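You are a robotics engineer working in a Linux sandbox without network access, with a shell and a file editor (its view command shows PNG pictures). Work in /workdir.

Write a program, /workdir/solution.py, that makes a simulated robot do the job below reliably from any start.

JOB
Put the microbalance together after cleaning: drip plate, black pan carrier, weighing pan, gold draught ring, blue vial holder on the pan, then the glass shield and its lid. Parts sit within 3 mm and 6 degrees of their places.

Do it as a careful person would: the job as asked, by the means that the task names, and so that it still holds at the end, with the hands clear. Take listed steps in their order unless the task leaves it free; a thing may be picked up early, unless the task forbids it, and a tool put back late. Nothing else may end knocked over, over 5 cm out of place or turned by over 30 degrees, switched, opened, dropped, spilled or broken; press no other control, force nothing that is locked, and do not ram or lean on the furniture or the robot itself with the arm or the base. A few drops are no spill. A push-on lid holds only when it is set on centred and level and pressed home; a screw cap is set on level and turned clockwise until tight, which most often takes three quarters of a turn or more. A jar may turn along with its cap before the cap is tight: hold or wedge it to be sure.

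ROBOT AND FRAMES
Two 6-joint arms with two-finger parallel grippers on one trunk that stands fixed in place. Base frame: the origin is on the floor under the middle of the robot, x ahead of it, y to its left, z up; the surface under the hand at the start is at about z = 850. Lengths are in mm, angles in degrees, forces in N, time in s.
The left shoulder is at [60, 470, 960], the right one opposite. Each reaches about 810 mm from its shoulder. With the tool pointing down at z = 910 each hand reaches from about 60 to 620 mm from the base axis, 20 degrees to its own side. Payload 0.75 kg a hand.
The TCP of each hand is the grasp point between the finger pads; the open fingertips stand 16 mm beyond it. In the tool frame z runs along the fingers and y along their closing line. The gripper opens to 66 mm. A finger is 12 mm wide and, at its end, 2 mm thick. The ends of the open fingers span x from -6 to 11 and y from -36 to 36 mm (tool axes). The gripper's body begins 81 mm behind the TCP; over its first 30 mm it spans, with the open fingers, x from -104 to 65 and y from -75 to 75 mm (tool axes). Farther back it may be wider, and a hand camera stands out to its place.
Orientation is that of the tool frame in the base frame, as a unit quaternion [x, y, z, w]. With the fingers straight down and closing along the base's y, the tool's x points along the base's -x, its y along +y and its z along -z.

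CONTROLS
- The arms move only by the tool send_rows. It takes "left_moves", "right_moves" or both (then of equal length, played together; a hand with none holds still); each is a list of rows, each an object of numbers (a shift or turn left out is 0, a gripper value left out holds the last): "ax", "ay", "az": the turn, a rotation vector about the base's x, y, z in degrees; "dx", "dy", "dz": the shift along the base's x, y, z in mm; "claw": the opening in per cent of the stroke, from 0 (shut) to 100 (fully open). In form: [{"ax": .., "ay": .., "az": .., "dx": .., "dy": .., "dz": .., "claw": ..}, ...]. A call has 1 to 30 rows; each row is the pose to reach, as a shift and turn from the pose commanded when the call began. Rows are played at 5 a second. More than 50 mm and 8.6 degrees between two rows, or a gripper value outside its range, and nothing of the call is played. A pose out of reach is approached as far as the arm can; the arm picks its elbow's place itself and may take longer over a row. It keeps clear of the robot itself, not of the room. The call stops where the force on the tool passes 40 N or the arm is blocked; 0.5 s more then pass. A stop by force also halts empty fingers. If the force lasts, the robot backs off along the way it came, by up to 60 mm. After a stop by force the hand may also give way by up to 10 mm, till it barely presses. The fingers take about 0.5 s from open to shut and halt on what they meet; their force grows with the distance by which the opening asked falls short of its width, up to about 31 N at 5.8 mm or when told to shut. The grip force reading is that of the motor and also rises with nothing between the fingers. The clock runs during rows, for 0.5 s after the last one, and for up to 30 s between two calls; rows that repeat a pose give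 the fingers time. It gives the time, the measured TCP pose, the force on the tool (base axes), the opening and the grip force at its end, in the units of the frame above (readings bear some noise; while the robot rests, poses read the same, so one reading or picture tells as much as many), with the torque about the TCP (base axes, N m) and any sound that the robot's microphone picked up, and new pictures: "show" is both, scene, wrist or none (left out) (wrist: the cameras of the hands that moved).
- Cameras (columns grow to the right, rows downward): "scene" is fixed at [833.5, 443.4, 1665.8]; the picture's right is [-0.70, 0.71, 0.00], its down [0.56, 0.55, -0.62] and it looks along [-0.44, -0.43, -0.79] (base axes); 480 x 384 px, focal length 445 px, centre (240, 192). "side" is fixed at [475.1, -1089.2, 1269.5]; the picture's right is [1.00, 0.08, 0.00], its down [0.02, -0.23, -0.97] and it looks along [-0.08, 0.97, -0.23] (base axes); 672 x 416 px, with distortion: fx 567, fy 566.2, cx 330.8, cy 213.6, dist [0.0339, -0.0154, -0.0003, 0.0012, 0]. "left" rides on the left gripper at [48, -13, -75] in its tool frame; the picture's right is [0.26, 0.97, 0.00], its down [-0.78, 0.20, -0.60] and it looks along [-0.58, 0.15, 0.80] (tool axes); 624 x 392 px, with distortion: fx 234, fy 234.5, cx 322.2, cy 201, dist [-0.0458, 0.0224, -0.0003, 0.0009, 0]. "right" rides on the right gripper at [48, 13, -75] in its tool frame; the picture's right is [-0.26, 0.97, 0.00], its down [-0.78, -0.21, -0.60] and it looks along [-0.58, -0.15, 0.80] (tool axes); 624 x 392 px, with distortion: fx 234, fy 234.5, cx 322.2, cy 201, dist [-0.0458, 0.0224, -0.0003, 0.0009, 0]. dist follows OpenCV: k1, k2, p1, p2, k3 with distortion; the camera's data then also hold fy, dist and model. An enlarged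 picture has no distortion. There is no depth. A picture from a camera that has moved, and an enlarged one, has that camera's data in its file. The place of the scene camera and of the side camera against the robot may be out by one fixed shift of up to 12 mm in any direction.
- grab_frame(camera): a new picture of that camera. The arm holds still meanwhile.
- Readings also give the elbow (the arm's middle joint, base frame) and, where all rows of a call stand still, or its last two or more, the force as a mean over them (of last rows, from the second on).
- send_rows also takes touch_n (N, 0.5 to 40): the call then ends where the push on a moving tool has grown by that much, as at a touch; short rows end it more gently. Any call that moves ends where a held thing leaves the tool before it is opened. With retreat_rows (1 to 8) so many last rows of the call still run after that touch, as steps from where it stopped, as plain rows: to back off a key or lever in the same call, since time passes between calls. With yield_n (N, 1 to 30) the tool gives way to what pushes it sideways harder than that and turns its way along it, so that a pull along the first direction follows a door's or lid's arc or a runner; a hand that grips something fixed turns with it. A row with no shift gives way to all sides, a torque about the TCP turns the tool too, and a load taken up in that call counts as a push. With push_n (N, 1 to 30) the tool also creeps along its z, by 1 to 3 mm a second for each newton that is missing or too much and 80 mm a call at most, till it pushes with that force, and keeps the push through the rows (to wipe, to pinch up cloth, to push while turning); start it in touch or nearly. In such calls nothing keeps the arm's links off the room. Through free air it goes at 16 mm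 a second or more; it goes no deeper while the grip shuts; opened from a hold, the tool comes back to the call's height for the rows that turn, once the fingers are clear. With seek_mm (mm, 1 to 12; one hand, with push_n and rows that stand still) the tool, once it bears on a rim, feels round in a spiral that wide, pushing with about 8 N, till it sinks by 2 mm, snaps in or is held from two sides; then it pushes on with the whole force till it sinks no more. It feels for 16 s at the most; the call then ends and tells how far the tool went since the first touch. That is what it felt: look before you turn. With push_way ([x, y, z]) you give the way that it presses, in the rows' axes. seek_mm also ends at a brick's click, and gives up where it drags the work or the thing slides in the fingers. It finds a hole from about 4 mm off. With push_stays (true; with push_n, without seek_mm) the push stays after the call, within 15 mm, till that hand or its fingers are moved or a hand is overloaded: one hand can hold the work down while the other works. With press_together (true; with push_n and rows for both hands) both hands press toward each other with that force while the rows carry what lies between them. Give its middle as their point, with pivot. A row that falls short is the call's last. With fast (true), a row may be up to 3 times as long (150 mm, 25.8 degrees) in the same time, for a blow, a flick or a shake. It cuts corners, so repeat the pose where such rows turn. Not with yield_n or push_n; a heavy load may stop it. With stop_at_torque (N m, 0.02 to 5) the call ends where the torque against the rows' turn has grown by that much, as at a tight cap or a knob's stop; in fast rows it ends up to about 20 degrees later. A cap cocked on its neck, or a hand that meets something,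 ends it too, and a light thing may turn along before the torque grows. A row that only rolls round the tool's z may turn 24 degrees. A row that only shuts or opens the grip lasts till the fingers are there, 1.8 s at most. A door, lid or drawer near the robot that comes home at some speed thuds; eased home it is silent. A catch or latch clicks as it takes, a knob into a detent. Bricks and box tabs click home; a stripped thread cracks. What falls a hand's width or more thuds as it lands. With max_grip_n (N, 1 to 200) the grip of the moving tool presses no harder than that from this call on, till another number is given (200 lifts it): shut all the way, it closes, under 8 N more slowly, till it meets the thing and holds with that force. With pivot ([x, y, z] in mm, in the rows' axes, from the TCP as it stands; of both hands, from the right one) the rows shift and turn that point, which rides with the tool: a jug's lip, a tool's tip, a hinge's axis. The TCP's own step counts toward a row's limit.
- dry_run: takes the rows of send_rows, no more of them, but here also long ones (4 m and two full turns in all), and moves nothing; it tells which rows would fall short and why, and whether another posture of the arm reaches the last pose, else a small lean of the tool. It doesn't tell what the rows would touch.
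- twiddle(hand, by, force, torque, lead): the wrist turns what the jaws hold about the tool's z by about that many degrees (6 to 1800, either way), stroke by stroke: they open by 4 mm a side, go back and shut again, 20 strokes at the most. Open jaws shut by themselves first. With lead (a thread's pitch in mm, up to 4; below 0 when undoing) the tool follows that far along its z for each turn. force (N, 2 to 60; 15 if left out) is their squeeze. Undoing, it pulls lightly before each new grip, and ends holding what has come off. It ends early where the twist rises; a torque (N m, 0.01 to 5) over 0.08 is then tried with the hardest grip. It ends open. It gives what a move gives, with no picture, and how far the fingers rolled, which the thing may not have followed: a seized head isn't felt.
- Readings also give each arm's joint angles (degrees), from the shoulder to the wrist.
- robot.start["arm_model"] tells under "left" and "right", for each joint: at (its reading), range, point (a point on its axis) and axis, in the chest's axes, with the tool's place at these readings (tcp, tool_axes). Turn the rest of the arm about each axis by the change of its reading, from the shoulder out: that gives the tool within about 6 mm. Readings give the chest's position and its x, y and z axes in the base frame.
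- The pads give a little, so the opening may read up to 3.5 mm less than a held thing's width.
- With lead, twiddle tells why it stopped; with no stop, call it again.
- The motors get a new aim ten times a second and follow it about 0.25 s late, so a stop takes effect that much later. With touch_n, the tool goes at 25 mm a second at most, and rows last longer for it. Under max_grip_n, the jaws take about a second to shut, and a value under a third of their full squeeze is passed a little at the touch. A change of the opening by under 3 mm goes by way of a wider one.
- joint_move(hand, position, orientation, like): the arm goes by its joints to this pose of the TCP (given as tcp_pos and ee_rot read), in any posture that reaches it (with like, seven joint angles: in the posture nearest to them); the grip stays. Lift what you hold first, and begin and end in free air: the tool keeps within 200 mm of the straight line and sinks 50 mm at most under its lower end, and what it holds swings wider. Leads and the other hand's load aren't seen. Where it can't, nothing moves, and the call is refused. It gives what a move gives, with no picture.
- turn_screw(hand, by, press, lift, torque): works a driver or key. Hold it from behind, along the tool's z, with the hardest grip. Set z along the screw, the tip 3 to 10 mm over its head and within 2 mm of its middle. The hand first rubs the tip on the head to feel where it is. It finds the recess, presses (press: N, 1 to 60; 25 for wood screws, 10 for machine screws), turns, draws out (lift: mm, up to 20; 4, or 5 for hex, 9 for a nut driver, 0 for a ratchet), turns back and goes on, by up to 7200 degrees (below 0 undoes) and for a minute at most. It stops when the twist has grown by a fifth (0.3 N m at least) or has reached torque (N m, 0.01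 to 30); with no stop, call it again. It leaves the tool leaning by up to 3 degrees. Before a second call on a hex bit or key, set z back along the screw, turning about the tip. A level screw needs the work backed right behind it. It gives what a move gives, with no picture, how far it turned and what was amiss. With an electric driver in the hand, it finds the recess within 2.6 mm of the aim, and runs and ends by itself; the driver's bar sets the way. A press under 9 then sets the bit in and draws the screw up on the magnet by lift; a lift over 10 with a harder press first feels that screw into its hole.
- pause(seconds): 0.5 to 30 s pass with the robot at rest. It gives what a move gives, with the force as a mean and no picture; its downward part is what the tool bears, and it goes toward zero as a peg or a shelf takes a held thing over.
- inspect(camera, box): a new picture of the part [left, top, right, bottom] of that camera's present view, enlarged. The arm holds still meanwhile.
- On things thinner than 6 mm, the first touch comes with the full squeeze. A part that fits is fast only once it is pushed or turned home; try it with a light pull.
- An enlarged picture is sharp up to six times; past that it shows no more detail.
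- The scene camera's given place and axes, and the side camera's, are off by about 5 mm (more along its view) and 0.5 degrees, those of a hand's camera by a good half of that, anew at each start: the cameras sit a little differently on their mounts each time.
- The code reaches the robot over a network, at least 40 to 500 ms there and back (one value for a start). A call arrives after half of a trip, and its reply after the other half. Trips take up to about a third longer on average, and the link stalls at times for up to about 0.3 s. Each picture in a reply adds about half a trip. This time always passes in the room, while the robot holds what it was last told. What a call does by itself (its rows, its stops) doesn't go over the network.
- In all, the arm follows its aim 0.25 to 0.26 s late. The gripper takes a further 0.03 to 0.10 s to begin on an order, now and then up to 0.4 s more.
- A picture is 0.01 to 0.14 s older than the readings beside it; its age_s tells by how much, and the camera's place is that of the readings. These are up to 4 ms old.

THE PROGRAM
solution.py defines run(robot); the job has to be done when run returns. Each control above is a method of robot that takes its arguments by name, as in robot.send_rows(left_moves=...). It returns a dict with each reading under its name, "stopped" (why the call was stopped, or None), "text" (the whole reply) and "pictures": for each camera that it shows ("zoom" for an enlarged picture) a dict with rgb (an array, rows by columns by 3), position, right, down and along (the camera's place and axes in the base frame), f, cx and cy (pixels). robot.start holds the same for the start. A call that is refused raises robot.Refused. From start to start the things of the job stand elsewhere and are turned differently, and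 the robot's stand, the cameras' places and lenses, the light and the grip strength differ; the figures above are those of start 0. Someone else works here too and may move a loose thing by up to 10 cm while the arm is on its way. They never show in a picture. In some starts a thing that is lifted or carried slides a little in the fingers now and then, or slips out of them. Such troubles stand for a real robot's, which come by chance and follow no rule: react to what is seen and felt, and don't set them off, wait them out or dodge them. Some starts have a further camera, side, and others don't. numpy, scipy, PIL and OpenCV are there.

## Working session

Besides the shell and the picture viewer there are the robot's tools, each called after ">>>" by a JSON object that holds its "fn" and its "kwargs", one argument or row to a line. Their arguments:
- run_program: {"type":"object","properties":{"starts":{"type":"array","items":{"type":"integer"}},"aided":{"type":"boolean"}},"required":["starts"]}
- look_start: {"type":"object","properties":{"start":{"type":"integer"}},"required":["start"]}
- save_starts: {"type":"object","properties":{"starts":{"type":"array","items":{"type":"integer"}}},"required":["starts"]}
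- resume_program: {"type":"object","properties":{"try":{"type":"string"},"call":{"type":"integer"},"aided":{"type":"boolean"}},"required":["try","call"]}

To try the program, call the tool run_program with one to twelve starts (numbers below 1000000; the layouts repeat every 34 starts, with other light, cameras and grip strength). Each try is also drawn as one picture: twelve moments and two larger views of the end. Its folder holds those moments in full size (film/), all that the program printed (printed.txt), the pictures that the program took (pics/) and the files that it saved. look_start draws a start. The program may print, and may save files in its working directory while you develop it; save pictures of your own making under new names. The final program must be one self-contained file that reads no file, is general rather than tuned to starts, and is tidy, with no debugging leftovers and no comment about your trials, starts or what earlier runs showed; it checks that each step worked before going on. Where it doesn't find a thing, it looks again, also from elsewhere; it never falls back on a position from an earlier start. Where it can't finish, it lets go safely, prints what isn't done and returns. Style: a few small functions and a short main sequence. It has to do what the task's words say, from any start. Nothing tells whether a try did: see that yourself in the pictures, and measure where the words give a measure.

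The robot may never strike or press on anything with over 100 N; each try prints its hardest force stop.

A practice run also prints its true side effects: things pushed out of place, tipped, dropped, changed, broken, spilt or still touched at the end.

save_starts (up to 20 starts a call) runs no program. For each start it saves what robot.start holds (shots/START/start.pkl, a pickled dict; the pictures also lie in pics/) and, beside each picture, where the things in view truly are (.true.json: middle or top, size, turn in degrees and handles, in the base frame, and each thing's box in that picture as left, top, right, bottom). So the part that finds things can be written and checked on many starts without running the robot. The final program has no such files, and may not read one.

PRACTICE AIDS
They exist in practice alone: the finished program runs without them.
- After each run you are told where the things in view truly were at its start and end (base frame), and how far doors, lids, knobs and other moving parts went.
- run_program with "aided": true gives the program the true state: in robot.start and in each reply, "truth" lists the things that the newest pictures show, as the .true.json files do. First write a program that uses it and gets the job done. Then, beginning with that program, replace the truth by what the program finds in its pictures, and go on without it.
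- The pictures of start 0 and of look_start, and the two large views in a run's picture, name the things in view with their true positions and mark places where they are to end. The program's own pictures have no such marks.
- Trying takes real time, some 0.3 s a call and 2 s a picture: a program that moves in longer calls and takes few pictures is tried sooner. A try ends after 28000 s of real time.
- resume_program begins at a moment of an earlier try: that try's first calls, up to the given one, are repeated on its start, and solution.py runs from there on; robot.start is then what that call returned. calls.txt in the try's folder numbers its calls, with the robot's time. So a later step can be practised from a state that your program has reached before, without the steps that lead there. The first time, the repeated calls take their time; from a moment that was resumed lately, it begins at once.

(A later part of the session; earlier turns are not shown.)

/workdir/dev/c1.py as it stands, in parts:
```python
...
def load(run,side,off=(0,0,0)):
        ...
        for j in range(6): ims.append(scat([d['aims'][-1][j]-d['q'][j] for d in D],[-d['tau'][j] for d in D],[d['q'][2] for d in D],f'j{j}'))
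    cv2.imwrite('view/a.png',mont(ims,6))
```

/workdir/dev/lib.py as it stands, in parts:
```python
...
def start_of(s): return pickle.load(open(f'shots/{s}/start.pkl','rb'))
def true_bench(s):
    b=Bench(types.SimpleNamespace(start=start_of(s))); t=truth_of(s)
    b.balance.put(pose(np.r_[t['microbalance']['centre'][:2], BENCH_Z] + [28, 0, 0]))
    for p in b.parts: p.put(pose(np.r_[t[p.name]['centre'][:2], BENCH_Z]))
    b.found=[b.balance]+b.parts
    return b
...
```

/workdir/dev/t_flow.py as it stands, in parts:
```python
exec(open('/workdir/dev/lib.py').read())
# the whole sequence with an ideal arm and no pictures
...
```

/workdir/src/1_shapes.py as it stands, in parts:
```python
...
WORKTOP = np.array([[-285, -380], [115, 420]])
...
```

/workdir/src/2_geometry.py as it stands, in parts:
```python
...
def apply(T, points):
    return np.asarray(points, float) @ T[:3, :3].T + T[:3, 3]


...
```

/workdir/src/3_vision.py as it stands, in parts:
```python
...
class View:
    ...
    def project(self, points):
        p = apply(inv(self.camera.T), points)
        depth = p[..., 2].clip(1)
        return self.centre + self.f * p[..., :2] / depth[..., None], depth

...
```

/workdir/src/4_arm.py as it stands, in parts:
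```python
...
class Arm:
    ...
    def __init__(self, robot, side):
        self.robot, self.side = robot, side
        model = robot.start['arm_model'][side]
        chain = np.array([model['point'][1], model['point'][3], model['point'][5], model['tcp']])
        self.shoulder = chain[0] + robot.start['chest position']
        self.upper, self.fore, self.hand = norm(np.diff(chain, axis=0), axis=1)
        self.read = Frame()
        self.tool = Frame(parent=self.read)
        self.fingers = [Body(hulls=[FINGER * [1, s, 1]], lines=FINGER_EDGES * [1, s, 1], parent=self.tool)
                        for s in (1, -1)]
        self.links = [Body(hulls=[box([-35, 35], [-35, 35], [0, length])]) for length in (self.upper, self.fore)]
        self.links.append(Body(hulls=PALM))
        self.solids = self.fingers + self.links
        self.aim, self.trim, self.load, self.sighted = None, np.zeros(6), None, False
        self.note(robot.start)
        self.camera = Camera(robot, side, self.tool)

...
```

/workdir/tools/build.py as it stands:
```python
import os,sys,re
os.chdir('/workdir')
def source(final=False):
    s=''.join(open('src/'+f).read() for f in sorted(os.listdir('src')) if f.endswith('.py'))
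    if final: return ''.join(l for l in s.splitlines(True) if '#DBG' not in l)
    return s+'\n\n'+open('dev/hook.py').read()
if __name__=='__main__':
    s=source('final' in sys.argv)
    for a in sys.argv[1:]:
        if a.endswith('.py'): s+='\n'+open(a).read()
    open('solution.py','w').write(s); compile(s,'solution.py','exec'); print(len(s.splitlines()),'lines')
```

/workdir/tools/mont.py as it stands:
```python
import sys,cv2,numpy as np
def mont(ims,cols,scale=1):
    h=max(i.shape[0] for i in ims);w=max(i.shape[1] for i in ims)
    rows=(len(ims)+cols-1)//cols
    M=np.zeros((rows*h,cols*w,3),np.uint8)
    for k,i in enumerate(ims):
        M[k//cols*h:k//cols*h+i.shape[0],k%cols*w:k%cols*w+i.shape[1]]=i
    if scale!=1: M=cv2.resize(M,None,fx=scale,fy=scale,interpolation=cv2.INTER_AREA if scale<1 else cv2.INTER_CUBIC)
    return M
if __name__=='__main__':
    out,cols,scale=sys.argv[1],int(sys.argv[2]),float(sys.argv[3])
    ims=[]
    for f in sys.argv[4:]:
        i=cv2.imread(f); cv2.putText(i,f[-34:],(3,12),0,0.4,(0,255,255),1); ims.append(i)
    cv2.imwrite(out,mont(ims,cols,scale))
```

```bash
cd /workdir && awk '/^\[31\]/{f=1} /^\[56\]/{f=0} f' runs/012_start8/trace.txt | cut -c1-170; grep -n "joint_move" runs/012_start8/calls.txt | cut -c1-300; ls runs/012_start8 | grep -v look
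```

```text
[31]       joints [ 1  1 -1 -1  1  1] [0.06, 0.33, -0.18, 0.18, 0.02, 0.0]
[31]     left [ 1.2  0.2 -1.5]
[31]   shift [  1.2   0.2 -12. ] 0.2
[32]       joints [ 1  1  1  1 -1 -1] [-0.27, -0.12, 0.42, 0.87, -0.16, -0.68]
[32]     left [-1.3  0.3 -0.7]
[32]   shift [ -1.3   0.3 -12. ] 0.4
[33]       joints [-1  0  1  1 -1 -1] [0.09, 0.01, 0.15, 0.59, -0.32, -0.67]
[33]     left [ 1.2  1.  -0.1]
[33]   shift [ 1.2  1.  -6.2] 1.5
[34]       joints [ 1  1 -1 -1  1  1] [-0.1, 0.19, -0.49, -0.45, 0.33, 0.37]
[34]     left [ 0.1 -2.   0.6]
[34]   shift [ 0.1 -2.  -1.5] 0.2
[35]       joints [-1  0  1  1 -1 -1] [0.07, -0.01, 0.16, 0.58, 0.02, -0.41]
[35]     left [ 0.5  1.9 -0.4]
[38]     guess None 0.72
[38] look6 sight_load plate:0.66,0.68,0.72 balance:0.60,0.66,0.56 bias [-5.4 -7.9  7. ] [-1.7 -0.8  3.6] part [-0.7 -2.1 70.3] lean 1.1 pad [  1.2 -40.4   9.2] tilt 35.2 
[38]   shift [ 0.7  2.1 -3.3] 1.1
[39]       joints [ 0  1 -1  1  1  0] [0.0, -0.13, 0.15, -0.11, 0.12, 0.03]
[39]     left [-1.   0.8 -0.1]
[39]   shift [-1.   0.8 -0.1] 0.2
[40]       joints [ 0  0 -1 -1  1  1] [0.04, 0.0, -0.08, -0.53, 0.38, 0.58]
[40]     left [-0.9  0.5 -0.5]
[40]   shift [-0.9  0.5 -0.5] 0.2
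[41]       joints [ 1  0  0 -1  1  1] [-0.03, 0.06, -0.13, 0.12, -0.15, 0.13]
[41]     left [ 0.9 -0.9  0.7]
[41]   shift [ 0.9 -0.9  0.7] 0.6
[42]       joints [ 0  0  0  1 -1  0] [0.01, -0.02, 0.13, 0.31, -0.58, -0.19]
[42]     left [ 1.1 -0.9  0.5]
[42]   shift [ 1.1 -0.9  0.5] 0.7
[43]       joints [ 0  0  1  1 -1  0] [0.07, 0.04, -0.01, 0.02, -0.23, 0.12]
[43]     left [ 0.9 -0.2  0.1]
[43]   shift [ 0.9 -0.2  0.1] 0.4
[44]       joints [ 1  0  0  0 -1  0] [-0.16, 0.0, 0.11, 0.35, 0.24, -0.54]
[44]     left [-1.3  0.5 -0.9]
[44]   shift [-1.3  0.5 -0.9] 0.2
[45]       joints [-1  0  1  1  1 -1] [-0.07, -0.01, 0.13, -0.07, 0.18, -0.06]
[45]     left [-1.4  0.5 -1.1]
[45]   shift [-1.4  0.5 -1.1] 0.2
[46]       joints [-1  0  1 -1  1  0] [0.25, 0.05, 0.05, -0.29, -0.38, 0.36]
[46]     left [ 1.3  0.5 -0.4]
[46]   shift [ 1.3  0.5 -0.4] 0.4
[47]       joints [ 1  0  1 -1 -1  0] [0.08, 0.03, -0.07, -0.31, 0.15, 0.17]
[47]     left [-0.1  0.4 -0.3]
[47] TROUBLE the left hand does not come to its goal
[47] travel left 100 0 26
[49]       joints [ 0  1  1  1 -1  0] [-0.06, -0.02, -0.29, 0.34, 0.17, -0.49]
[49]     left [ 0.4 -0.9  2. ]
[49]   shift [ 0.4 -0.7 -8. ] 0.3
[50]       joints [-1  0  1  1 -1 -1] [0.03, -0.06, 0.1, -0.1, -0.04, -0.06]
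[50]     left [ 0.   0.4 -0.1]
[50]   shift [ 0.   0.4 -8. ] 1.4
[51]       joints [ 1  1 -1 -1  1  0] [-0.01, -0.03, -0.14, -0.29, 0.18, 0.65]
[51]     left [-0.5 -0.6  1. ]
[51]   shift [-0.5 -0.6 -8. ] 0.4
[52] MOVED drip plate [268.0, -123.0, 861.0] [269.0, -126.0, 857.0] 0
[52]       joints [ 0  0  1  0 -1  1] [-0.03, 0.05, 0.59, -0.31, -0.04, 0.14]
[52]     left [-1.8  2.7 -4.7]
[52]   shift [-1.8  2.7 -8. ] 2.1
[53]       joints [-1  0  1 -1 -1  0] [-0.09, 0.53, 0.14, -0.16, 0.44, 0.06]
[53]     left [-2.   2.7 -8. ]
[53]   shift [-2.   2.7 -8. ] 3.1
[54]       joints [-1  1 -1 -1  1  1] [-0.03, 0.63, -0.01, 0.18, 0.34, -0.06]
[54]     left [-0.5  2.2 -7.6]
[55] travel left 0 70 26
[57]       joints [0 0 0 0 0 0] [-0.03, -0.43, 0.02, 0.24, -0.32, -0.19]
[57]     left [-0.8  0.5  1.6]
[63]   search drip plate
[63]     guess [ 275. -130.  850.] 0.72
[63] look7 update balance:0.60,0.58,0.58,0.63,0.61,0.59 shield:0.00,0.75,0.71,0.00,0.85,0.80 lid:0.00,0.51,0.50,0.00,0.57,0.54 ring:0.67,0.66,0.65,0.71,0.70,0.64 holder:0
[63] plan drip plate left cost 0.2 0.2 to [488. 184. 902.] tilt 20 [-66.9  57.8  43.3   2.4  59.7 -15.6] [-26.6  31.9  77.9  -5.3  51.3   6.5]
[64] travel left 60 70 26
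[66]       joints [ 0  1  1  0 -1  0] [0.13, -0.55, 0.05, 0.13, -0.58, -0.45]
[66]     left [ 2.7 -1.7  6.5]
[67]     guess [ 274.3 -131.1  850. ] 0.62
[67] look8 sight_part plate:0.62 bias [-8.   2.1 10.5] [-3.3  0.3  3.2]
[67]   shift [-5.5 -8.  -6.3] 2.7
[68]       joints [-1  0  1 -1 -1  0] [0.05, -0.02, -0.56, -0.08, 0.14, 0.21]
[68]     left [ 1.1 -1.7  3.7]
[69]     guess [ 274.3 -131.1  850. ] 0.67
[69] look9 sight_part plate:0.67 bias [-7.5  1.9 10.6] [-3.3  0.3  3.3]
[69]   shift [ 1.7 -2.  -0. ] 1.2
[70]       joints [ 1  0  1  0 -1  0] [-0.01, -0.08, 0.11, 0.07, -0.25, 0.08]
[70]     left [ 0.3 -0.5  0.5]
[70]   shift [ 0.3 -0.5 -9. ] 0.7
[71]       joints [ 0  0  1  0 -1  0] [0.01, 0.06, 0.27, -0.13, -0.25, 0.01]
[71]     left [-0.5  0.3 -2. ]
[71]   shift [-0.5  0.3 -5.8] 0.1
[72]       joints [ 0  0  1 -1 -1  0] [-0.02, -0.02, -0.34, 0.17, 0.39, -0.07]
[72]     left [ 0.4 -0.1  1.9]
[73] grip drip plate 0.7 [33.1 24.3  9.6]
[74]       joints [ 0 -1 -1  0  1  0] [-0.04, 0.18, -0.1, -0.16, 0.26, 0.12]
[74] travel left 60 0 23.6
[76]       joints [0 0 0 0 0 0] [0.21, -0.25, -0.0, -0.12, 0.02, 0.15]
[76]     left [0.7 1.3 2.3]
[79]     guess (0, 0) 0.69
[79] look10 sight_load plate:0.68,0.63,0.66 balance:0.74,0.72,0.61 bias [-6.2 -2.5  7. ] [-3.2  1.1  1.7] part [ -4.2  -3.3 108.9] lean 0.9 pad [ 0.1 40.2 12. ] tilt 19.8
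[79]   shift [ 4.2  3.3 -8.9] 0.9
[80]       joints [ 1  0  1 -1 -1  1] [-0.17, 0.08, 0.22, 0.05, -0.76, -0.15]
[80]     left [ 1.  -1.8 -1.2]
[80]   shift [ 1.  -1.8 -1.2] 0.1
[81]       joints [-1  0  1  0 -1  0] [0.07, -0.02, -0.3, -0.2, 0.2, 0.08]
[81]     left [ 0.7 -0.4  2. ]
[81]   shift [  0.7  -0.4 -12. ] 0.4
[82]       joints [ 1  0  1 -1 -1  1] [-0.07, -0.0, 0.22, -0.11, -0.01, 0.18]
[82]     left [-1.5 -0.3 -1.3]
[82]   shift [ -1.5  -0.3 -10.6] 1.7
[83]       joints [-1  1 -1  0  1  0] [0.03, -0.06, -0.01, -0.1, 0.1, -0.1]
[83]     left [-0.2 -0.   0.7]
[83]   shift [-0.2 -0.  -5. ] 0.2
[84]       joints [ 0  0  1 -1 -1  0] [-0.01, 0.01, 0.08, 0.24, -0.3, -0.13]
[84]     left [ 1.   0.4 -0.5]
[84]   shift [ 1.   0.4 -1.5] 0.3
[85]       joints [ 0  0  1  1 -1  0] [0.02, -0.0, 0.04, 0.07, -0.01, -0.18]
[85]     left [ 0.1  0.4 -0.2]
[88]     guess None 0.7
[88] look11 sight_load plate:0.71,0.58,0.65 balance:0.65,0.70,0.62 bias [-5.6 -3.5  7. ] [-3.   1.2  1.9] part [-1.4 -0.9 70.1] lean 0.5 pad [ 0.1 40.3 12.1] tilt 19.8 ro
[88]   shift [ 1.4  0.9 -3.1] 0.5
[89]       joints [ 1  0  1  1 -1  0] [-0.15, 0.06, 0.11, 0.27, -0.29, -0.19]
[89]     left [ 0.1 -0.5 -1. ]
[89]   shift [ 0.1 -0.5 -5. ] 0.8
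[90]       joints [-1  0  1  1 -1  0] [0.11, -0.01, 0.1, -0.09, -0.02, 0.09]
[90]     left [ 0.   0.8 -0.4]
[90]   shift [ 0.   0.8 -5. ] 1.5
[91]       joints [ 1  0  1 -1 -1  1] [-0.05, 0.05, -0.22, 0.03, 0.36, 0.41]
[91]     left [-0.7 -0.1  0.3]
[91]   shift [-0.7 -0.1 -5. ] 2.1
[92]       joints [-1  1 -1  1  1  0] [0.09, 0.02, -0.34, -0.16, 0.46, 0.04]
[92]     left [0.3 0.  1.5]
[95]     guess None 0.76
[95] look12 sight_load plate:0.73,0.63,0.71 balance:0.58,0.67,0.62 bias [-5.9 -3.7  6.5] [-3.   1.1  1.9] part [-0.2 -0.2 52.3] lean 0.2 pad [ 0.1 40.2 12.1] tilt 19.8 ro
[97]       joints [ 0 -1 -1  1  1 -1] [-0.04, 0.32, 0.07, -0.06, -0.04, -0.03]
[100]     guess 2 0.78
[100] look13 released plate:0.74,0.81,0.79 bias [-6.2 -3.5  7. ] [-3.   1.2  2.3]
[100] result drip plate True [ 0.1 -0.5 -0. ] 0.0
[100] travel left 220 0 26
[102]       joints [ 0 -1  1  0 -1  0] [-0.12, 0.2, 0.12, 0.08, -0.24, -0.2]
[102]     left [ 0.2  0.8 -1.5]
[108] look14 update balance:0.69,0.68,0.67,0.62,0.60,0.57 shield:0.00,0.74,0.71,0.00,0.84,0.80 lid:0.00,0.51,0.49,0.00,0.58,0.54 ring:0.67,0.66,0.66,0.71,0.71,0.64 holder
[108] plan pan carrier left cost 0.2 0.2 to [488. 184. 918.] tilt 20 [-37.8  12.8 115.4 -18.7  34.3  33.6] [-31.9  28.7  78.3  -4.6  51.9   2.2]
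[109] travel left 0 0 26
[111]       joints [ 0  1  1 -1 -1  1] [0.11, -0.44, 0.09, -0.22, 0.12, 0.47]
[111]     left [-0.3  0.3  2.3]
[112]     guess [329.3 207.1 850. ] 0.72
[112] look15 sight_part carrier:0.72 bias [-4.   1.8  7. ] [-1.7  2.4  2.8]
[112]   shift [ -1.7  -7.2 -12.3] 2.0
[113]       joints [-1  1  1  1 -1 -1] [-0.19, -0.22, 0.15, 0.13, -0.26, -0.55]
[113]     left [-0.4 -0.6  0.9]
[114]     guess [329.2 207.2 850. ] 0.73
[114] look16 sight_part carrier:0.73 bias [-4.2  1.1  6.9] [-1.7  2.2  2.8]
[114]   shift [ 0.4  0.1 -3.3] 0.3
[115]       joints [ 0  0  1 -1 -1  1] [0.07, 0.03, -0.13, 0.5, 0.2, -0.56]
[115]     left [0.8 1.  0.1]
[115]   shift [ 0.8  1.  -9. ] 1.1
[116]       joints [ 1  1 -1  1 -1  0] [-0.0, 0.0, 0.03, -0.62, 0.25, 0.77]
[116]     left [-1.6 -0.6 -0.2]
[116]   shift [-1.6 -0.6 -5.1] 0.5
[117]       joints [ 0  0  1 -1 -1  1] [0.02, 0.06, -0.0, -0.05, 0.02, -0.01]
[117]     left [-0.1  0.1 -0.3]
[117]   shift [-0.1  0.1 -1.4] 1.7
[118]       joints [ 0  0  1 -1 -1  1] [0.01, -0.0, 0.3, -0.41, -0.59, 0.4]
[118]     left [ 0.1 -0.1 -0.7]
[119] grip pan carrier 36.7 [-0.3 -1.1 20.7]
[120]       joints [ 0 -1 -1  1  1 -1] [-0.13, 0.32, -0.6, 0.76, 0.48, -0.79]
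[120] travel left 60 0 26
[121]       joints [0 0 0 0 0 0] [0.26, 0.49, -0.23, 0.18, -0.15, -0.02]
[121]     left [ 3.1  1.5 -2.7]
[124]     guess (0, 0) 0.68
[124] look17 sight_load carrier:0.64,0.76,0.62 balance:0.68,0.76,0.64 bias [-7.1 -2.8  6.8] [-3.2  1.   1.8] part [ -2.8  -5.4 119.1] lean 1.0 pad [ 0.3 -0.1 20.1] tilt 2
[124]   shift [  2.8   5.4 -19.1] 1.0
[125]       joints [ 1  0  1 -1 -1  1] [-0.04, -0.18, 0.24, 0.04, -0.06, 0.27]
[125]     left [-0.9  0.3  0.2]
[125]   shift [-0.9  0.3 -5.4] 0.2
[126]       joints [-1  0  1  1 -1  0] [-0.05, 0.08, 0.12, 0.09, -0.06, 0.03]
[126]     left [-0.4  0.1 -1.5]
[126]   shift [-0.4  0.1 -2.9] 0.5
[127]       joints [-1  0  1  0 -1  0] [-0.08, -0.09, 0.13, 0.13, -0.23, 0.02]
[127]     left [ 0.  -0.3  0.2]
[130]     guess None 0.75
[130] look18 sight_load carrier:0.69,0.74,0.70 balance:0.69,0.70,0.60 bias [-5.8 -3.4  7.3] [-3.   0.7  2.4] part [-0.9  0.2 91.6] lean 0.7 pad [ 0.2 -0.2 20.2] tilt 21.8
[130]   shift [ 0.9 -0.2 -1.6] 0.7
[131]       joints [ 1  0  1  0 -1  0] [0.07, 0.24, -0.13, -0.27, 0.16, 0.05]
[131]     left [-0.2 -0.2 -1.5]
[131]   shift [-0.2 -0.2 -5. ] 1.2
[132]       joints [ 1  0  1 -1 -1  1] [0.08, -0.06, -0.07, -0.3, -0.02, 0.27]
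[132]     left [ 0.3 -0.4  1.1]
[132]   shift [ 0.3 -0.4 -5. ] 1.5
[133]       joints [ 1  0  1 -1 -1  1] [0.07, 0.05, -0.24, -0.21, 0.27, 0.19]
[133]     left [ 0.2 -0.2  0.8]
[133]   shift [ 0.2 -0.2 -5. ] 2.1
[134]       joints [ 1  1 -1  0  1  0] [0.02, -0.34, -0.1, -0.03, 0.1, -0.0]
[134]     left [ 0.4 -0.1  3.6]
[134]   shift [ 0.4 -0.1 -3. ] 0.3
[135]       joints [ 0  0  1  0 -1  0] [0.06, -0.0, 0.59, -0.15, -0.81, 0.15]
[135]     left [ 0.1  0.2 -2.6]
[135]   shift [ 0.1  0.2 -2.6] 0.2
[136]       joints [ 1  0  1 -1 -1  0] [-0.01, 0.01, 0.11, -0.01, -0.2, 0.1]
[136]     left [ 0.1 -0.1 -0.5]
[139]     guess None 0.76
[139] look19 sight_load carrier:0.73,0.67,0.71 balance:0.68,0.68,0.60 bias [-6.1 -3.4  7.2] [-2.9  0.8  2.4] part [-0.   0.1 68.7] lean 0.2 pad [ 0.3 -0.2 20.2] tilt 21.8
[141]       joints [ 0 -1 -1  1  1  0] [-0.19, -0.06, -0.04, 0.5, 0.02, -0.87]
[144]     guess 2 0.73
[144] look20 released plate:0.77,0.80,0.78 carrier:0.72,0.69,0.74 bias [-6.4 -3.1  7.2] [-3.1  0.9  2.3]
[144] result pan carrier True [-0.1  0.2  0. ] 0.1
[144] travel left 0 70 26
[146]       joints [0 0 0 0 0 0] [-0.04, -0.14, -0.24, 0.16, 0.71, -0.2]
[146]     left [-0.5 -2.1  1.8]
[152] look21 update balance:0.70,0.70,0.68,0.62,0.61,0.61 shield:0.00,0.74,0.71,0.00,0.85,0.81 lid:0.00,0.51,0.49,0.00,0.57,0.55 ring:0.66,0.66,0.67,0.71,0.70,0.64 holder
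[152] plan weighing pan left cost 0.0 0.0 to [488.  184.  936.5] tilt 20 [-61.1  30.   92.8  -6.4  36.4   4.7] [-31.9  28.4  77.2  -4.6  53.6   2.2]
[153] travel left 0 0 26
[155]       joints [ 0  1  1 -1 -1  1] [-0.13, -0.26, 0.29, 0.43, -0.35, -0.6]
[155]     left [0.  0.3 0.8]
[156]     guess [280.1  37.4 850. ] 0.66
[156] look22 sight_part pan:0.66 bias [-4.8  2.9  8.9] [-2.7  1.5  2.9]
[156]   shift [ -3.1  -6.5 -12.4] 1.3
[157]       joints [-1  1  1  1 -1 -1] [0.06, -0.17, 0.02, -0.12, -0.16, -0.27]
[157]     left [ 0.5 -0.5  1.5]
[158]     guess [280.   37.3 850. ] 0.66
[158] look23 sight_part pan:0.66 bias [-4.5  2.7  8.7] [-2.7  1.6  2.8]
[158]   shift [ 0.9 -0.7 -9. ] 0.5
[159]       joints [ 1  0  1 -1 -1  1] [0.01, -0.02, 0.01, 0.03, 0.09, 0.31]
[159]     left [-0.1  0.4 -0. ]
[159]   shift [-0.1  0.4 -7.3] 2.1
[160]       joints [ 0  1 -1  1  1  0] [0.01, 0.29, -0.42, -0.16, 0.54, 0.09]
[160]     left [-0.3 -0.5 -0.7]
[160]   shift [-0.3 -0.5 -4. ] 0.4
[161]       joints [ 0  0  1 -1 -1  1] [0.07, -0.0, 0.32, -0.3, -0.54, 0.33]
[161]     left [ 0.   0.1 -1. ]
[161]   shift [ 0.   0.1 -1. ] 1.3
[162]       joints [ 1  0  1 -1 -1  1] [-0.09, -0.01, 0.0, 0.2, 0.13, -0.23]
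[162]     left [-0.6  0.2 -0.1]
[163] grip weighing pan 49.0 [ 1.  -0.3  9. ]
[164]       joints [ 0 -1 -1  1  1 -1] [-0.06, 0.09, -0.06, 0.22, 0.01, -0.31]
[164] travel left 80 0 26
[166]       joints [0 0 0 0 0 0] [0.28, 0.27, -0.27, -0.32, 0.05, 0.36]
[166]     left [ 1.8  0.6 -0.6]
[169]     guess (0, 0) 0.62
[169] look24 sight_load pan:0.58,0.73,0.63 balance:0.69,0.72,0.59 bias [-7.  -2.5  6.8] [-3.2  1.   1.8] part [ -3.3  -5.3 125.3] lean 1.7 pad [ 0.3 -0.2  8.5] tilt 22.1 
[169]   shift [  3.3   5.3 -19.3] 1.7
[170]       joints [ 1  0  1 -1 -1  1] [-0.24, -0.12, 0.43, 0.22, -0.25, -0.26]
[170]     left [-1.8 -0.5 -1.4]
[170]   shift [-1.8 -0.5 -1.4] 0.3
[171]       joints [-1  0  1  1  1  0] [0.11, 0.02, -0.39, -0.49, 0.29, 0.26]
[171]     left [ 0.4 -1.   2.1]
[171]   shift [ 0.4 -1.  -4.5] 0.7
[172]       joints [ 1  0  1 -1 -1  1] [-0.01, -0.0, 0.04, 0.16, 0.07, -0.06]
[172]     left [-0.2  0.5 -0.4]
[175]     guess None 0.66
[175] look25 sight_load pan:0.60,0.74,0.61 balance:0.71,0.70,0.58 bias [-5.9 -3.2  7.5] [-2.9  0.8  2.4] part [-0.8 -0.9 98.7] lean 0.4 pad [ 0.2 -0.2  8.6] tilt 22.1 rol
[175]   shift [ 0.8  0.9 -2.7] 0.4
[176]       joints [ 1  0  1  1 -1  0] [-0.01, 0.05, 0.19, 0.08, -0.31, -0.11]
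[176]     left [ 0.3  0.1 -1.3]
[176]   shift [ 0.3  0.1 -5. ] 0.5
[177]       joints [ 0  0  1  0 -1  0] [-0.01, -0.07, -0.05, -0.0, 0.07, 0.12]
[177]     left [-0.  -0.1  0.8]
[177]   shift [-0.  -0.1 -4.5] 1.0
[178]       joints [ 0  0  1 -1 -1  1] [0.02, 0.02, -0.11, -0.09, 0.24, 0.28]
[178]     left [-0.4  0.   0.1]
[181]     guess None 0.66
[181] look26 sight_load pan:0.60,0.73,0.63 balance:0.70,0.69,0.60 bias [-5.7 -3.8  7.6] [-2.8  0.9  2.4] part [-0.1 -0.4 86.8] lean 1.4 pad [ 0.3 -0.1  8.5] tilt 22.1 rol
[183]       joints [ 0 -1 -1  1  1 -1] [0.03, 0.2, -0.32, -0.0, 0.24, -0.13]
[186]     guess 2 0.63
[186] look27 released plate:0.77,0.82,0.77 carrier:0.00,0.54,0.62 pan:0.62,0.66,0.61 bias [-6.2 -3.3  7.8] [-3.1  1.   2.1]
[186] result weighing pan True [-0.1 -0.5  0.4] 0.2
[186] travel left 0 70 26
[188]       joints [0 0 0 0 0 0] [0.15, -0.01, -0.03, -0.0, 0.21, -0.02]
[188]     left [-0.6 -0.7  0.2]
[194] look28 update balance:0.70,0.70,0.69,0.61,0.60,0.60 shield:0.00,0.74,0.71,0.00,0.85,0.80 lid:0.00,0.51,0.49,0.00,0.58,0.54 ring:0.65,0.65,0.66,0.70,0.72,0.65 holder
[194] plan draught ring left cost 0.0 0.0 to [488.  184.  904.5] tilt 20 [-48.8  36.5  76.9  -5.2  45.7   3.1] [-31.9  28.8  78.1  -4.8  52.3   2.5]
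< truncated lines 269-343 >
....09, 0.07, 0.25, 0.4, -0.51]
[235]     left [ 0.5 -1.6 -0.8]
[241] look35 update balance:0.70,0.70,0.70,0.65,0.63,0.62 shield:0.00,0.73,0.70,0.00,0.85,0.81 lid:0.00,0.51,0.50,0.00,0.58,0.55 ring:0.63,0.65,0.64,0.70,0.68,0.68 holder
[241] plan vial holder left cost 3.9 3.9 to [488.  184.  944.5] tilt 35 [-48.   55.   51.   33.4  53.2 -70.3] [-31.6  19.5  90.2  -7.8  34.6   6. ]
[242] travel left 220 0 26
[244] MOVED vial holder [547.0, 74.0, 870.0] [473.0, 61.0, 870.0] 0
[244]       joints [ 0  1 -1  1 -1 -1] [0.43, -0.22, -0.32, 0.41, -0.09, -0.05]
[244]     left [5.  2.9 5.3]
[245]     guess [551.7  68.  850. ] 0.07
[245]     guess [539.7  58.  850. ] 0.05
[245]     guess [551.7  78.  850. ] 0.08
[245]     guess [565.7  54.  850. ] 0.1
[245] look36 sight_part holder:0.05 bias [-6.5 -3.2  7.4] [-3.2  1.   2.1]
[245] TROUBLE the vial holder is not where it was
[245] travel left 220 0 26
[247]       joints [ 0 -1  1  0 -1  0] [-0.33, 0.47, -0.04, -0.24, -0.03, -0.26]
[247]     left [ 2.3  1.  -1.8]
[253]   search vial holder
[253]     guess [479.  54. 850.] 0.67
[253] look37 update balance:0.71,0.71,0.70,0.66,0.63,0.62 shield:0.00,0.76,0.71,0.00,0.86,0.81 lid:0.00,0.51,0.50,0.00,0.58,0.55 ring:0.64,0.67,0.67,0.71,0.67,0.69 carrie
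[253] plan vial holder left cost 0.0 0.0 to [488.  184.  944.5] tilt 20 [-43.1  46.7  60.7  -4.7  51.8   2.4] [-31.9  27.2  73.8  -4.5  58.1   2.1]
[254] travel left 180 0 26
[256]       joints [ 0  1  1 -1 -1  0] [0.43, -0.67, 0.35, -0.05, -0.05, 0.47]
[256]     left [2.3 3.6 4.6]
[257]     guess [478.4  55.  850. ] 0.7
[257] look38 sight_part holder:0.70 bias [-6.3 -1.1  8.1] [-3.5  1.5  1.7]
[257]   shift [  3.3  -0.6 -10.3] 1.0
[258]       joints [ 1  0  1 -1 -1  1] [-0.07, -0.02, -0.23, 0.13, -0.01, 0.0]
[258]     left [ 0.6 -1.   1.7]
[259]     guess [478.4  54.7 850. ] 0.69
[259] look39 sight_part holder:0.69 bias [-6.  -1.6  8.4] [-3.4  1.1  1.7]
[259]   shift [ 1.2 -0.6 -9. ] 0.9
[260]       joints [-1  0  1  0 -1  1] [0.22, 0.01, 0.15, -0.54, -0.14, 0.36]
[260]     left [ 0.3  0.6 -0.8]
[260]   shift [ 0.3  0.6 -9. ] 2.0
[261]       joints [ 1  1 -1 -1  1  0] [-0.03, -0.07, -0.33, 0.01, 0.27, -0.12]
[261]     left [ 0.3 -0.8  2.4]
[261]   shift [ 0.3 -0.8 -5.1] 0.1
[262]       joints [-1  0  1 -1 -1  0] [-0.12, 0.0, 0.14, 0.38, -0.13, -0.11]
[262]     left [-0.3  0.1 -0.9]
[262]   shift [-0.3  0.1 -2. ] 0.7
[263]       joints [-1  0  1  1 -1  0] [-0.0, -0.01, 0.24, -0.02, -0.16, 0.05]
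[263]     left [-0.5  0.4 -1.2]
[263]   shift [-0.5  0.4 -1.2] 0.8
[264]       joints [ 0  0  1  0 -1  0] [-0.02, 0.05, -0.26, 0.07, 0.17, -0.04]
[264]     left [ 0.4 -0.5  0.9]
[265] grip vial holder 18.7 [ 0.1  1.  25.9]
[266]       joints [ 0 -1 -1  1  1  0] [-0.09, 0.36, -0.17, 0.17, -0.06, -0.42]
[266] travel left 180 0 26
[268]       joints [ 0  1  1 -1 -1  1] [0.11, -0.26, -0.23, -0.28, 0.26, 0.44]
[268]     left [-0.2  0.   3.5]
[271]     guess (0, 0) 0.6
[271] look40 sight_load holder:0.60,0.53,0.57 balance:0.66,0.76,0.65 bias [-6.2 -2.1  7. ] [-3.5  0.8  1.3] part [  0.4  -0.4 128.7] lean 0.7 pad [-0.9 -0.3 26.1] tilt 20
[271]   shift [ -0.4   0.4 -13.7] 0.7
[272]       joints [ 1  0  1 -1 -1  1] [-0.05, -0.08, 0.32, -0.09, -0.35, -0.02]
[272]     left [-0.5 -0.5 -0.9]
[272]   shift [-0.5 -0.5 -5.7] 0.6
[273]       joints [-1  0  1 -1 -1  0] [0.12, 0.06, 0.22, -0.05, -0.31, 0.04]
[273]     left [ 0.7  0.7 -1.6]
[273]   shift [ 0.7  0.7 -3.3] 0.4
[274]       joints [ 1  0  1  0 -1  0] [-0.09, -0.09, -0.18, 0.1, 0.32, -0.18]
[274]     left [-0.6 -0.2  1.6]
[277]     guess None 0.6
[277] look41 sight_load holder:0.62,0.49,0.55 balance:0.68,0.77,0.65 bias [-6.3 -2.4  6.9] [-3.5  0.8  1.2] part [  0.4  -0.  107.1] lean 0.1 pad [-0.8 -0.2 26. ] tilt 20
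[277]   shift [-0.4  0.  -5. ] 0.1
[278]       joints [-1  0  1  0 -1  0] [0.04, 0.03, 0.07, -0.02, -0.1, 0.07]
[278]     left [ 0.2  0.2 -0.6]
[278]   shift [ 0.2  0.2 -5. ] 0.0
[279]       joints [ 1  0  1  0 -1  0] [-0.06, 0.02, 0.0, 0.06, 0.05, -0.1]
[279]     left [-0.4 -0.2 -0.3]
[279]   shift [-0.4 -0.2 -3.5] 0.4
[280]       joints [-1  0  1  0 -1  0] [0.05, 0.05, -0.04, -0.03, -0.02, 0.06]
[280]     left [ 0.4  0.1 -0.1]
[283]     guess None 0.62
[283] look42 sight_load holder:0.66,0.49,0.57 balance:0.69,0.75,0.63 bias [-6.5 -2.7  7. ] [-3.4  1.1  1.2] part [-0.8 -0.5 94.8] lean 0.4 pad [-0.7 -0.1 25.8] tilt 20.5 
[285]       joints [ 0 -1 -1  1  1 -1] [0.01, 0.1, 0.08, -0.22, -0.09, 0.33]
[288]     guess 2 0.68
[288] look43 released plate:0.72,0.81,0.78 carrier:0.00,0.00,0.00 pan:0.68,0.73,0.72 ring:0.77,0.82,0.79 holder:0.65,0.71,0.67 bias [-6.4 -2.3  7.1] [-3.7  0.8  1.1]
[288] result vial holder True [-0.7 -0.6  0.5] 0.2
[288] travel left 0 70 26
[290]       joints [0 0 0 0 0 0] [0.22, -0.03, 0.07, -0.0, 0.44, 0.06]
[290]     left [-0.9 -2.  -0.3]
[296] look44 update balance:0.70,0.69,0.69,0.66,0.63,0.62 shield:0.00,0.76,0.72,0.00,0.85,0.81 lid:0.00,0.51,0.49,0.00,0.58,0.55 ring:0.63,0.64,0.63,0.68,0.68,0.68 carrie
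[296] plan glass shield left cost 0.0 0.0 to [488. 184. 902.] tilt 20 [  2.9 -11.8 125.5 -12.8  48.   23.5] [-25.7  27.6  70.   -7.3  62.3   9.9]
[297] travel left 0 0 26
[298]       joints [ 0  1  1 -1 -1  1] [-0.23, 0.25, -0.3, 0.15, -0.16, -0.12]
[298]     left [ 1.9 -0.5  0.7]
[299]     guess [334.4 401.2 850. ] 0.72
[299] look45 sight_part shield:0.72 bias [-3.8 -2.4  5.3] [-2.1  2.   2.9]
[299]   shift [  8.4  -1.9 -15.7] 2.7
[300]       joints [-1  1  1  1 -1 -1] [0.21, -0.07, -0.04, -0.15, -0.01, 0.25]
[300]     left [0.4 0.6 0.7]
[301]     guess [334.3 401.2 850. ] 0.75
[301] look46 sight_part shield:0.75 bias [-4.2 -3.   4.8] [-2.1  1.6  2.8]
[301]   shift [ 0.7  1.5 -3.9] 0.2
[302]       joints [ 1  0  1 -1 -1  1] [0.17, 0.0, 0.21, -0.24, -0.31, 0.35]
[302]     left [ 0.1  0.3 -0.8]
[302]   shift [ 0.1  0.3 -9. ] 0.7
[303]       joints [ 1  0  1 -1 -1  1] [-0.12, 0.02, -0.01, 0.01, 0.06, -0.18]
[303]     left [-0.2 -0.6 -0.1]
[303]   shift [-0.2 -0.6 -9. ] 1.9
[304]       joints [-1  1  0  0  0  0] [-0.02, -0.12, -0.11, 0.14, 0.2, -0.27]
[304]     left [-0.1  0.2  1. ]
[304]   shift [-0.1  0.2 -5.5] 0.1
[305]       joints [ 0  0  1 -1 -1  0] [-0.17, 0.04, 0.25, 0.18, -0.45, -0.2]
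[305]     left [ 0.1 -0.2 -1.2]
[305]   shift [ 0.1 -0.2 -2.7] 0.6
[306]       joints [-1  0  1  0 -1  0] [-0.08, 0.01, -0.16, 0.13, 0.41, -0.3]
[306]     left [-0.6 -0.3  0.3]
[307] grip glass shield 2.9 [11.8 45.5 85.5]
[308]       joints [ 0 -1 -1  1  1 -1] [-0.01, -0.14, -0.25, -0.1, 0.05, 0.25]
[308] travel left 200 0 26
[309] STOPPED stopped in row 10 (left hand): the held thing left the tool; the commanded pose is now the measured one
[309] TROUBLE a move was stopped: stopped in row 10 (left hand): the held thing left the tool; the commanded pose is now the measured one
[310] travel left 0 0 26
[311]       joints [0 0 0 0 0 0] [-0.18, 0.73, -0.55, 0.33, 0.79, -0.5]
[311]     left [-0.5  0.2 -0.2]
[317]   search glass shield
[317]     guess [363. 528. 850.] 0.82
[317] look47 update balance:0.71,0.71,0.70,0.66,0.63,0.62 lid:0.00,0.52,0.50,0.00,0.58,0.55 ring:0.62,0.65,0.64,0.68,0.69,0.69 carrier:0.00,0.00,0.00,0.00,0.00,0.00 pan:0
[317] plan glass shield left cost 0.0 0.0 to [488. 184. 902.] tilt 20 [  1.6  -7.6 122.5   2.   43.5 -12.6] [-38.5  27.2  71.1  -0.3  60.   -7.1]
[318] travel left 0 0 26
[319]       joints [ 0  1  1  0 -1  0] [0.09, 0.21, 0.05, -0.26, 0.04, 0.21]
[319]     left [-0.3 -0.3 -1.5]
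[320]     guess [363.  527.1 850. ] 0.7
[320] look48 sight_part shield:0.70 bias [-3.7 -5.7  2.6] [-2.8 -0.1  2.1]
[320]   shift [  3.4   3.  -19.2] 2.2
[321]       joints [ 1  1  1 -1 -1  1] [-0.03, 0.02, 0.08, -0.05, 0.05, 0.31]
[321]     left [-0.6 -0.3 -0.7]
[322]     guess [363.  527.1 850. ] 0.78
[322] look49 sight_part shield:0.78 bias [-3.3 -5.7  2.8] [-2.8  0.1  2.2]
[322]   shift [-0.3 -0.1 -4.4] 0.2
[323]       joints [ 0  0  1  0 -1  0] [0.18, 0.02, 0.02, -0.31, 0.08, 0.41]
[323]     left [-0.4  0.  -0.3]
[323]   shift [-0.4  0.  -9. ] 0.6
[324]       joints [ 1  0  1 -1 -1  1] [0.03, -0.07, 0.04, 0.13, -0.03, 0.06]
[324]     left [-0.1  0.5  0.2]
[324]   shift [-0.1  0.5 -9. ] 1.5
[325]       joints [ 0  1  0  1 -1  0] [-0.01, 0.13, -0.03, 0.13, 0.48, -0.24]
[325]     left [-1.6  0.2 -1.2]
[325]   shift [-1.6  0.2 -6.2] 0.6
[326]       joints [ 0  0  1  1 -1  0] [0.19, 0.01, -0.17, -0.44, -0.02, 0.19]
[326]     left [ 1.1 -0.1  1. ]
[326]   shift [ 1.1 -0.1 -1.1] 0.9
[327]       joints [ 1  0  1 -1 -1  0] [-0.0, 0.04, -0.22, 0.2, 0.21, -0.14]
[327]     left [0.5 0.5 0.9]
[328] grip glass shield 2.5 [  8.  -46.1  85. ]
[329]       joints [ 0 -1 -1  0  1  0] [-0.15, 0.04, -0.23, 0.2, 0.08, -0.13]
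[329] travel left 140 0 26
[331]       joints [ 0 -1  1  0 -1  0] [-0.25, -0.4, 0.32, 0.37, -0.38, -0.08]
[331]     left [-0.8 -0.5  1.9]
[334]     guess (0, 0) 0.7
[334] look50 sight_load shield:0.66,0.83,0.70 balance:0.62,0.76,0.65 bias [-7.3 -2.2  7.2] [-3.9  0.5  0.8] part [  4.4   4.6 126.2] lean 2.6 pad [ -0.5 -46.5  85. ] tilt
[334]   shift [ -4.4  -4.6 -12.2] 2.6
[335]       joints [-1 -1  1 -1 -1  0] [0.02, 0.21, -0.29, -0.03, 0.13, -0.15]
[335]     left [ 0.4 -0.4 -0.2]
[335]   shift [  0.4  -0.4 -12. ] 0.1
[336]       joints [ 1  0  1 -1 -1  0] [0.12, 0.04, -0.21, -0.2, 0.26, 0.24]
[336]     left [0.  0.2 0.7]
[336]   shift [  0.    0.2 -12. ] 0.2
[337]       joints [ 1  0  1 -1 -1  1] [0.03, -0.01, 0.1, -0.25, -0.02, 0.34]
[337]     left [-0.6 -0.5 -0.6]
[337]   shift [ -0.6  -0.5 -12. ] 0.4
[338]       joints [ 1  0  1 -1 -1  1] [-0.26, -0.01, -0.26, 0.61, 0.21, -0.45]
[338]     left [0.4 0.2 1.7]
[338]   shift [ 0.4  0.2 -6.7] 0.5
[339]       joints [-1  0  1  1 -1 -1] [0.07, 0.07, 0.02, 0.1, 0.04, -0.0]
[339]     left [ 0.4  1.1 -0.7]
[339]   shift [ 0.4  1.1 -3.4] 0.5
[340]       joints [ 1  0  1  0 -1  0] [-0.1, 0.06, -0.04, -0.03, 0.05, 0.01]
[340]     left [-0.6 -0.9 -0.3]
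[343]     guess None 0.73
[343] look51 sight_load shield:0.67,0.82,0.78 balance:0.69,0.80,0.71 bias [-6.6 -2.3  7.8] [-3.5  0.6  1.7] part [ 0.7  0.6 66.5] lean 0.4 pad [ -0.4 -46.5  85. ] tilt 21
[343]   shift [-0.7 -0.6 -2.5] 0.4
[344]       joints [-1  0  1  0 -1  0] [-0.0, -0.03, -0.06, 0.04, 0.09, -0.16]
[344]     left [-0.1  0.2  0.5]
[344]   shift [-0.1  0.2 -5. ] 0.5
[345]       joints [ 0  0  1  0 -1  0] [0.06, -0.02, 0.24, -0.15, -0.26, 0.27]
[345]     left [ 0.1 -0.  -1. ]
[345]   shift [ 0.1 -0.  -5. ] 0.6
[346]       joints [ 1  0  1 -1 -1  1] [-0.12, 0.0, -0.03, 0.29, 0.22, -0.38]
[346]     left [-0.9  0.7 -0.1]
[346]   shift [-0.9  0.7 -2.6] 0.9
[347]       joints [-1  0  1  1 -1 -1] [0.03, -0.08, 0.1, 0.24, 0.07, -0.32]
[347]     left [-0.2  1.6 -0. ]
[350]     guess None 0.73
[350] look52 sight_load shield:0.67,0.87,0.79 balance:0.64,0.77,0.71 bias [-6.3 -2.5  7.6] [-3.4  0.7  2. ] part [ 0.4 -0.8 52.7] lean 0.9 pad [ -0.6 -46.5  85. ] tilt 21
[352]       joints [ 0 -1 -1  1  1  0] [0.01, 0.47, -0.49, -0.24, 0.41, -0.21]
[355]     guess 2 0.81
[355] look53 released plate:0.73,0.74,0.67 carrier:0.00,0.00,0.00 pan:0.59,0.64,0.66 ring:0.72,0.71,0.72 holder:0.64,0.65,0.58 shield:0.69,0.86,0.83 bias [-6.9 -2.4  7.7]
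[355] result glass shield True [-0.2 -0.9  0. ] 0.0
[355] travel left 0 70 26
[357]       joints [0 0 0 0 0 0] [0.23, 0.08, 0.5, -0.25, -0.01, 0.22]
[357]     left [-0.  -1.6 -3. ]
[363] look54 update balance:0.71,0.71,0.71,0.66,0.71,0.71 lid:0.00,0.53,0.51,0.00,0.59,0.56 ring:0.67,0.66,0.64,0.69,0.68,0.67 carrier:0.00,0.00,0.00,0.00,0.00,0.00 pan:0
[363] plan shield lid left cost 0.0 0.0 to [488. 184. 995.] tilt 20 [-14.4  21.2 102.7  -7.4  35.9   6.7] [-31.8  26.3  65.9  -4.5  67.5   2. ]
[364] travel left 0 0 26
[366]       joints [ 0  1  1 -1 -1  1] [-0.11, -0.29, 0.1, 0.06, -0.33, 0.06]
[366]     left [ 0.6 -0.8  2. ]
[367]     guess [480.1 343.3 850. ] 0.74
[367] look55 sight_part lid:0.74 bias [-5.2 -5.6  5.1] [-2.4  1.1  2.7]
[367]   shift [  7.4   0.6 -15.8] 1.9
[368]       joints [-1  1  1  1 -1 -1] [-0.02, -0.02, -0.24, 0.19, 0.33, -0.21]
[368]     left [0.4 0.1 1.1]
[369]     guess [480.1 343.4 850. ] 0.78
[369] look56 sight_part lid:0.78 bias [-5.1 -6.2  5.1] [-2.3  0.9  2.7]
[369]   shift [ 0.6  0.9 -2.9] 0.3
[370]       joints [ 1  0  1  0 -1  0] [-0.01, 0.0, -0.07, -0.03, 0.35, -0.04]
[370]     left [-0.8 -0.  -0.1]
[370]   shift [-0.8 -0.  -9. ] 1.2
[371]       joints [ 0  1 -1  0  0  0] [0.07, -0.1, 0.02, -0.26, 0.2, 0.2]
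[371]     left [-0.7  0.1  0.4]
[371]   shift [-0.7  0.1 -7.3] 0.2
[372]       joints [ 1  0  1 -1 -1  1] [-0.16, 0.03, 0.31, 0.67, -0.26, -0.67]
[372]     left [-1.2  0.5 -1.8]
[372]   shift [-1.2  0.5 -4.6] 1.9
[373]       joints [-1  1 -1  1  1 -1] [0.2, -0.08, -0.24, -0.29, 0.56, 0.23]
[373]     left [0.  0.8 1.3]
[374] grip shield lid 22.7 [-0.6 -1.  23.5]
[375]       joints [ 0 -1 -1  1  1 -1] [-0.03, -0.03, 0.3, -0.13, -0.03, 0.4]
[375] travel left 160 0 26
[377]       joints [ 0 -1  1  0 -1  0] [-0.14, 0.29, -0.21, 0.06, -0.13, 0.15]
[377]     left [ 0.8 -1.7 -1.1]
[380]     guess (0, 0) 0.7
[380] look57 sight_load lid:0.66,0.73,0.66 balance:0.29,0.68,0.00 bias [-7.  -2.5  7. ] [-3.3  0.9  2.1] part [  3.4   4.  181.1] lean 0.7 pad [ 0.  -0.2 23.6] tilt 20.1 
[380]   shift [ -3.4  -4.  -15.1] 0.7
[381]       joints [-1  0  1 -1 -1  0] [0.24, 0.14, 0.03, -0.42, 0.01, 0.17]
[381]     left [ 0.3  0.4 -1.3]
[381]   shift [ 0.3  0.4 -6.2] 0.5
[382]       joints [ 1  0  1 -1 -1  1] [-0.07, -0.04, -0.29, 0.21, 0.14, -0.05]
[382]     left [ 0.6 -0.2  2.1]
[385]     guess None 0.75
[385] look58 sight_load lid:0.69,0.74,0.69 balance:0.59,0.38,0.00 bias [-6.8 -1.9  7. ] [-3.3  0.9  2. ] part [ -0.4   0.7 159. ] lean 0.6 pad [-0.  -0.2 23.6] tilt 20.1 
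[385]   shift [ 0.4 -0.7 -3. ] 0.6
[386]       joints [-1  0  1  1 -1  0] [0.04, 0.01, 0.14, -0.02, -0.15, -0.04]
[386]     left [ 0.2  0.2 -0.8]
[386]   shift [ 0.2  0.2 -5. ] 0.4
[387]       joints [ 1  0  1  0 -1  0] [0.07, 0.04, 0.26, -0.15, -0.07, 0.22]
[387]     left [-0.6  0.4 -1.9]
[387]   shift [-0.6  0.4 -5. ] 0.2
[388]       joints [ 1  0  1 -1 -1  0] [0.08, -0.05, 0.39, -0.16, -0.21, 0.24]
[388]     left [-0.6  0.5 -1.8]
[388]   shift [-0.6  0.5 -4.8] 0.2
[389]       joints [ 1  0  1 -1 -1  0] [0.07, 0.02, -0.19, -0.18, 0.29, 0.35]
[389]     left [-0.3  0.1  0.7]
[392]     guess None 0.75
[392] look59 sight_load lid:0.69,0.74,0.74 balance:0.61,0.58,0.00 bias [-6.8 -2.1  6.8] [-3.3  0.9  2.1] part [  0.2  -0.3 145.2] lean 0.2 pad [-0.  -0.1 23.6] tilt 20.0 
[394]       joints [ 0  1 -1  0  1  0] [-0.1, -0.37, -0.27, 0.36, 0.32, -0.76]
[397]     guess 2 0.78
[397] look60 released plate:0.00,0.79,0.00 carrier:0.00,0.00,0.00 pan:0.00,0.60,0.60 ring:0.00,0.70,0.72 holder:0.00,0.23,0.45 shield:0.00,0.81,0.60 lid:0.73,0.82,0.78 bi
[397] result shield lid True [ 0.2 -0.3  0. ] 0.0
[397] travel left 0 70 22.4
[399]       joints [0 0 0 0 0 0] [0.11, 0.04, 0.61, 0.16, -0.16, -0.05]
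[399]     left [-1.1 -1.5 -3.4]
1:1 1.3 s joint_move
3:3 9.7 s joint_move
calls.txt
film
film.png
pics
printed.txt
rows.pkl
solution.py
trace.txt
```

```bash
cd /workdir
python - <<'EOF'
exec(open('/workdir/dev/lib.py').read())
st=start_of(0); print([k for k in st if 'joint' in k]); print(st['arm_model']['left']['range'])
import glob
ns=sorted(glob.glob('runs/009_start9/look*.pkl')); last=None
for f in ns:
    t=pickle.load(open(f,'rb'))['truth'].get('glass shield')
    if t and t!=last and (not last or norm(np.subtract(t['centre'],last['centre']))>3): print(f[-7:-4],{k:v for k,v in t.items() if k not in('name','box','size')}); last=t
ims=[]
for s in (8,13):
    b=true_bench(s)
    for c in b.cameras:
        v=c.first; im=cv2.resize(v.rgb[:,:,::-1],None,fx=1.15,fy=1.15)
        for (x0,y0),(x1,y1),col in ((*WORKTOP,(0,255,0)),((-285,-500),(115,520),(0,0,255))):
            P=v.project(apply(b.balance.T,[[x0,y0,0],[x1,y0,0],[x1,y1,0],[x0,y1,0]]))[0]*1.15; cv2.polylines(im,[P.astype(np.int32)],True,col,1)
        ims.append(im)
cv2.imwrite('view/a.png',mont(ims,2))
EOF
```

```text
['left_joint angles', 'right_joint angles']
[[-175.0, 175.0], [-104.0, 70.0], [0.0, 0.0], [2.0, 178.0], [-175.0, 175.0], [-105.0, 126.0], [-175.0, 175.0]]
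001 {'centre': [303.0, 129.0, 900.0], 'yaw': 85.0, 'tilt': 0, 'foot_top_z': [850.0, 950.0]}
034 {'centre': [307.0, 127.0, 900.0], 'yaw': 82.0, 'tilt': 0, 'foot_top_z': [850.0, 950.0]}
038 {'centre': [352.0, 150.0, 898.0], 'yaw': 75.0, 'tilt': 90, 'foot_top_z': [832.0, 964.0]}
```

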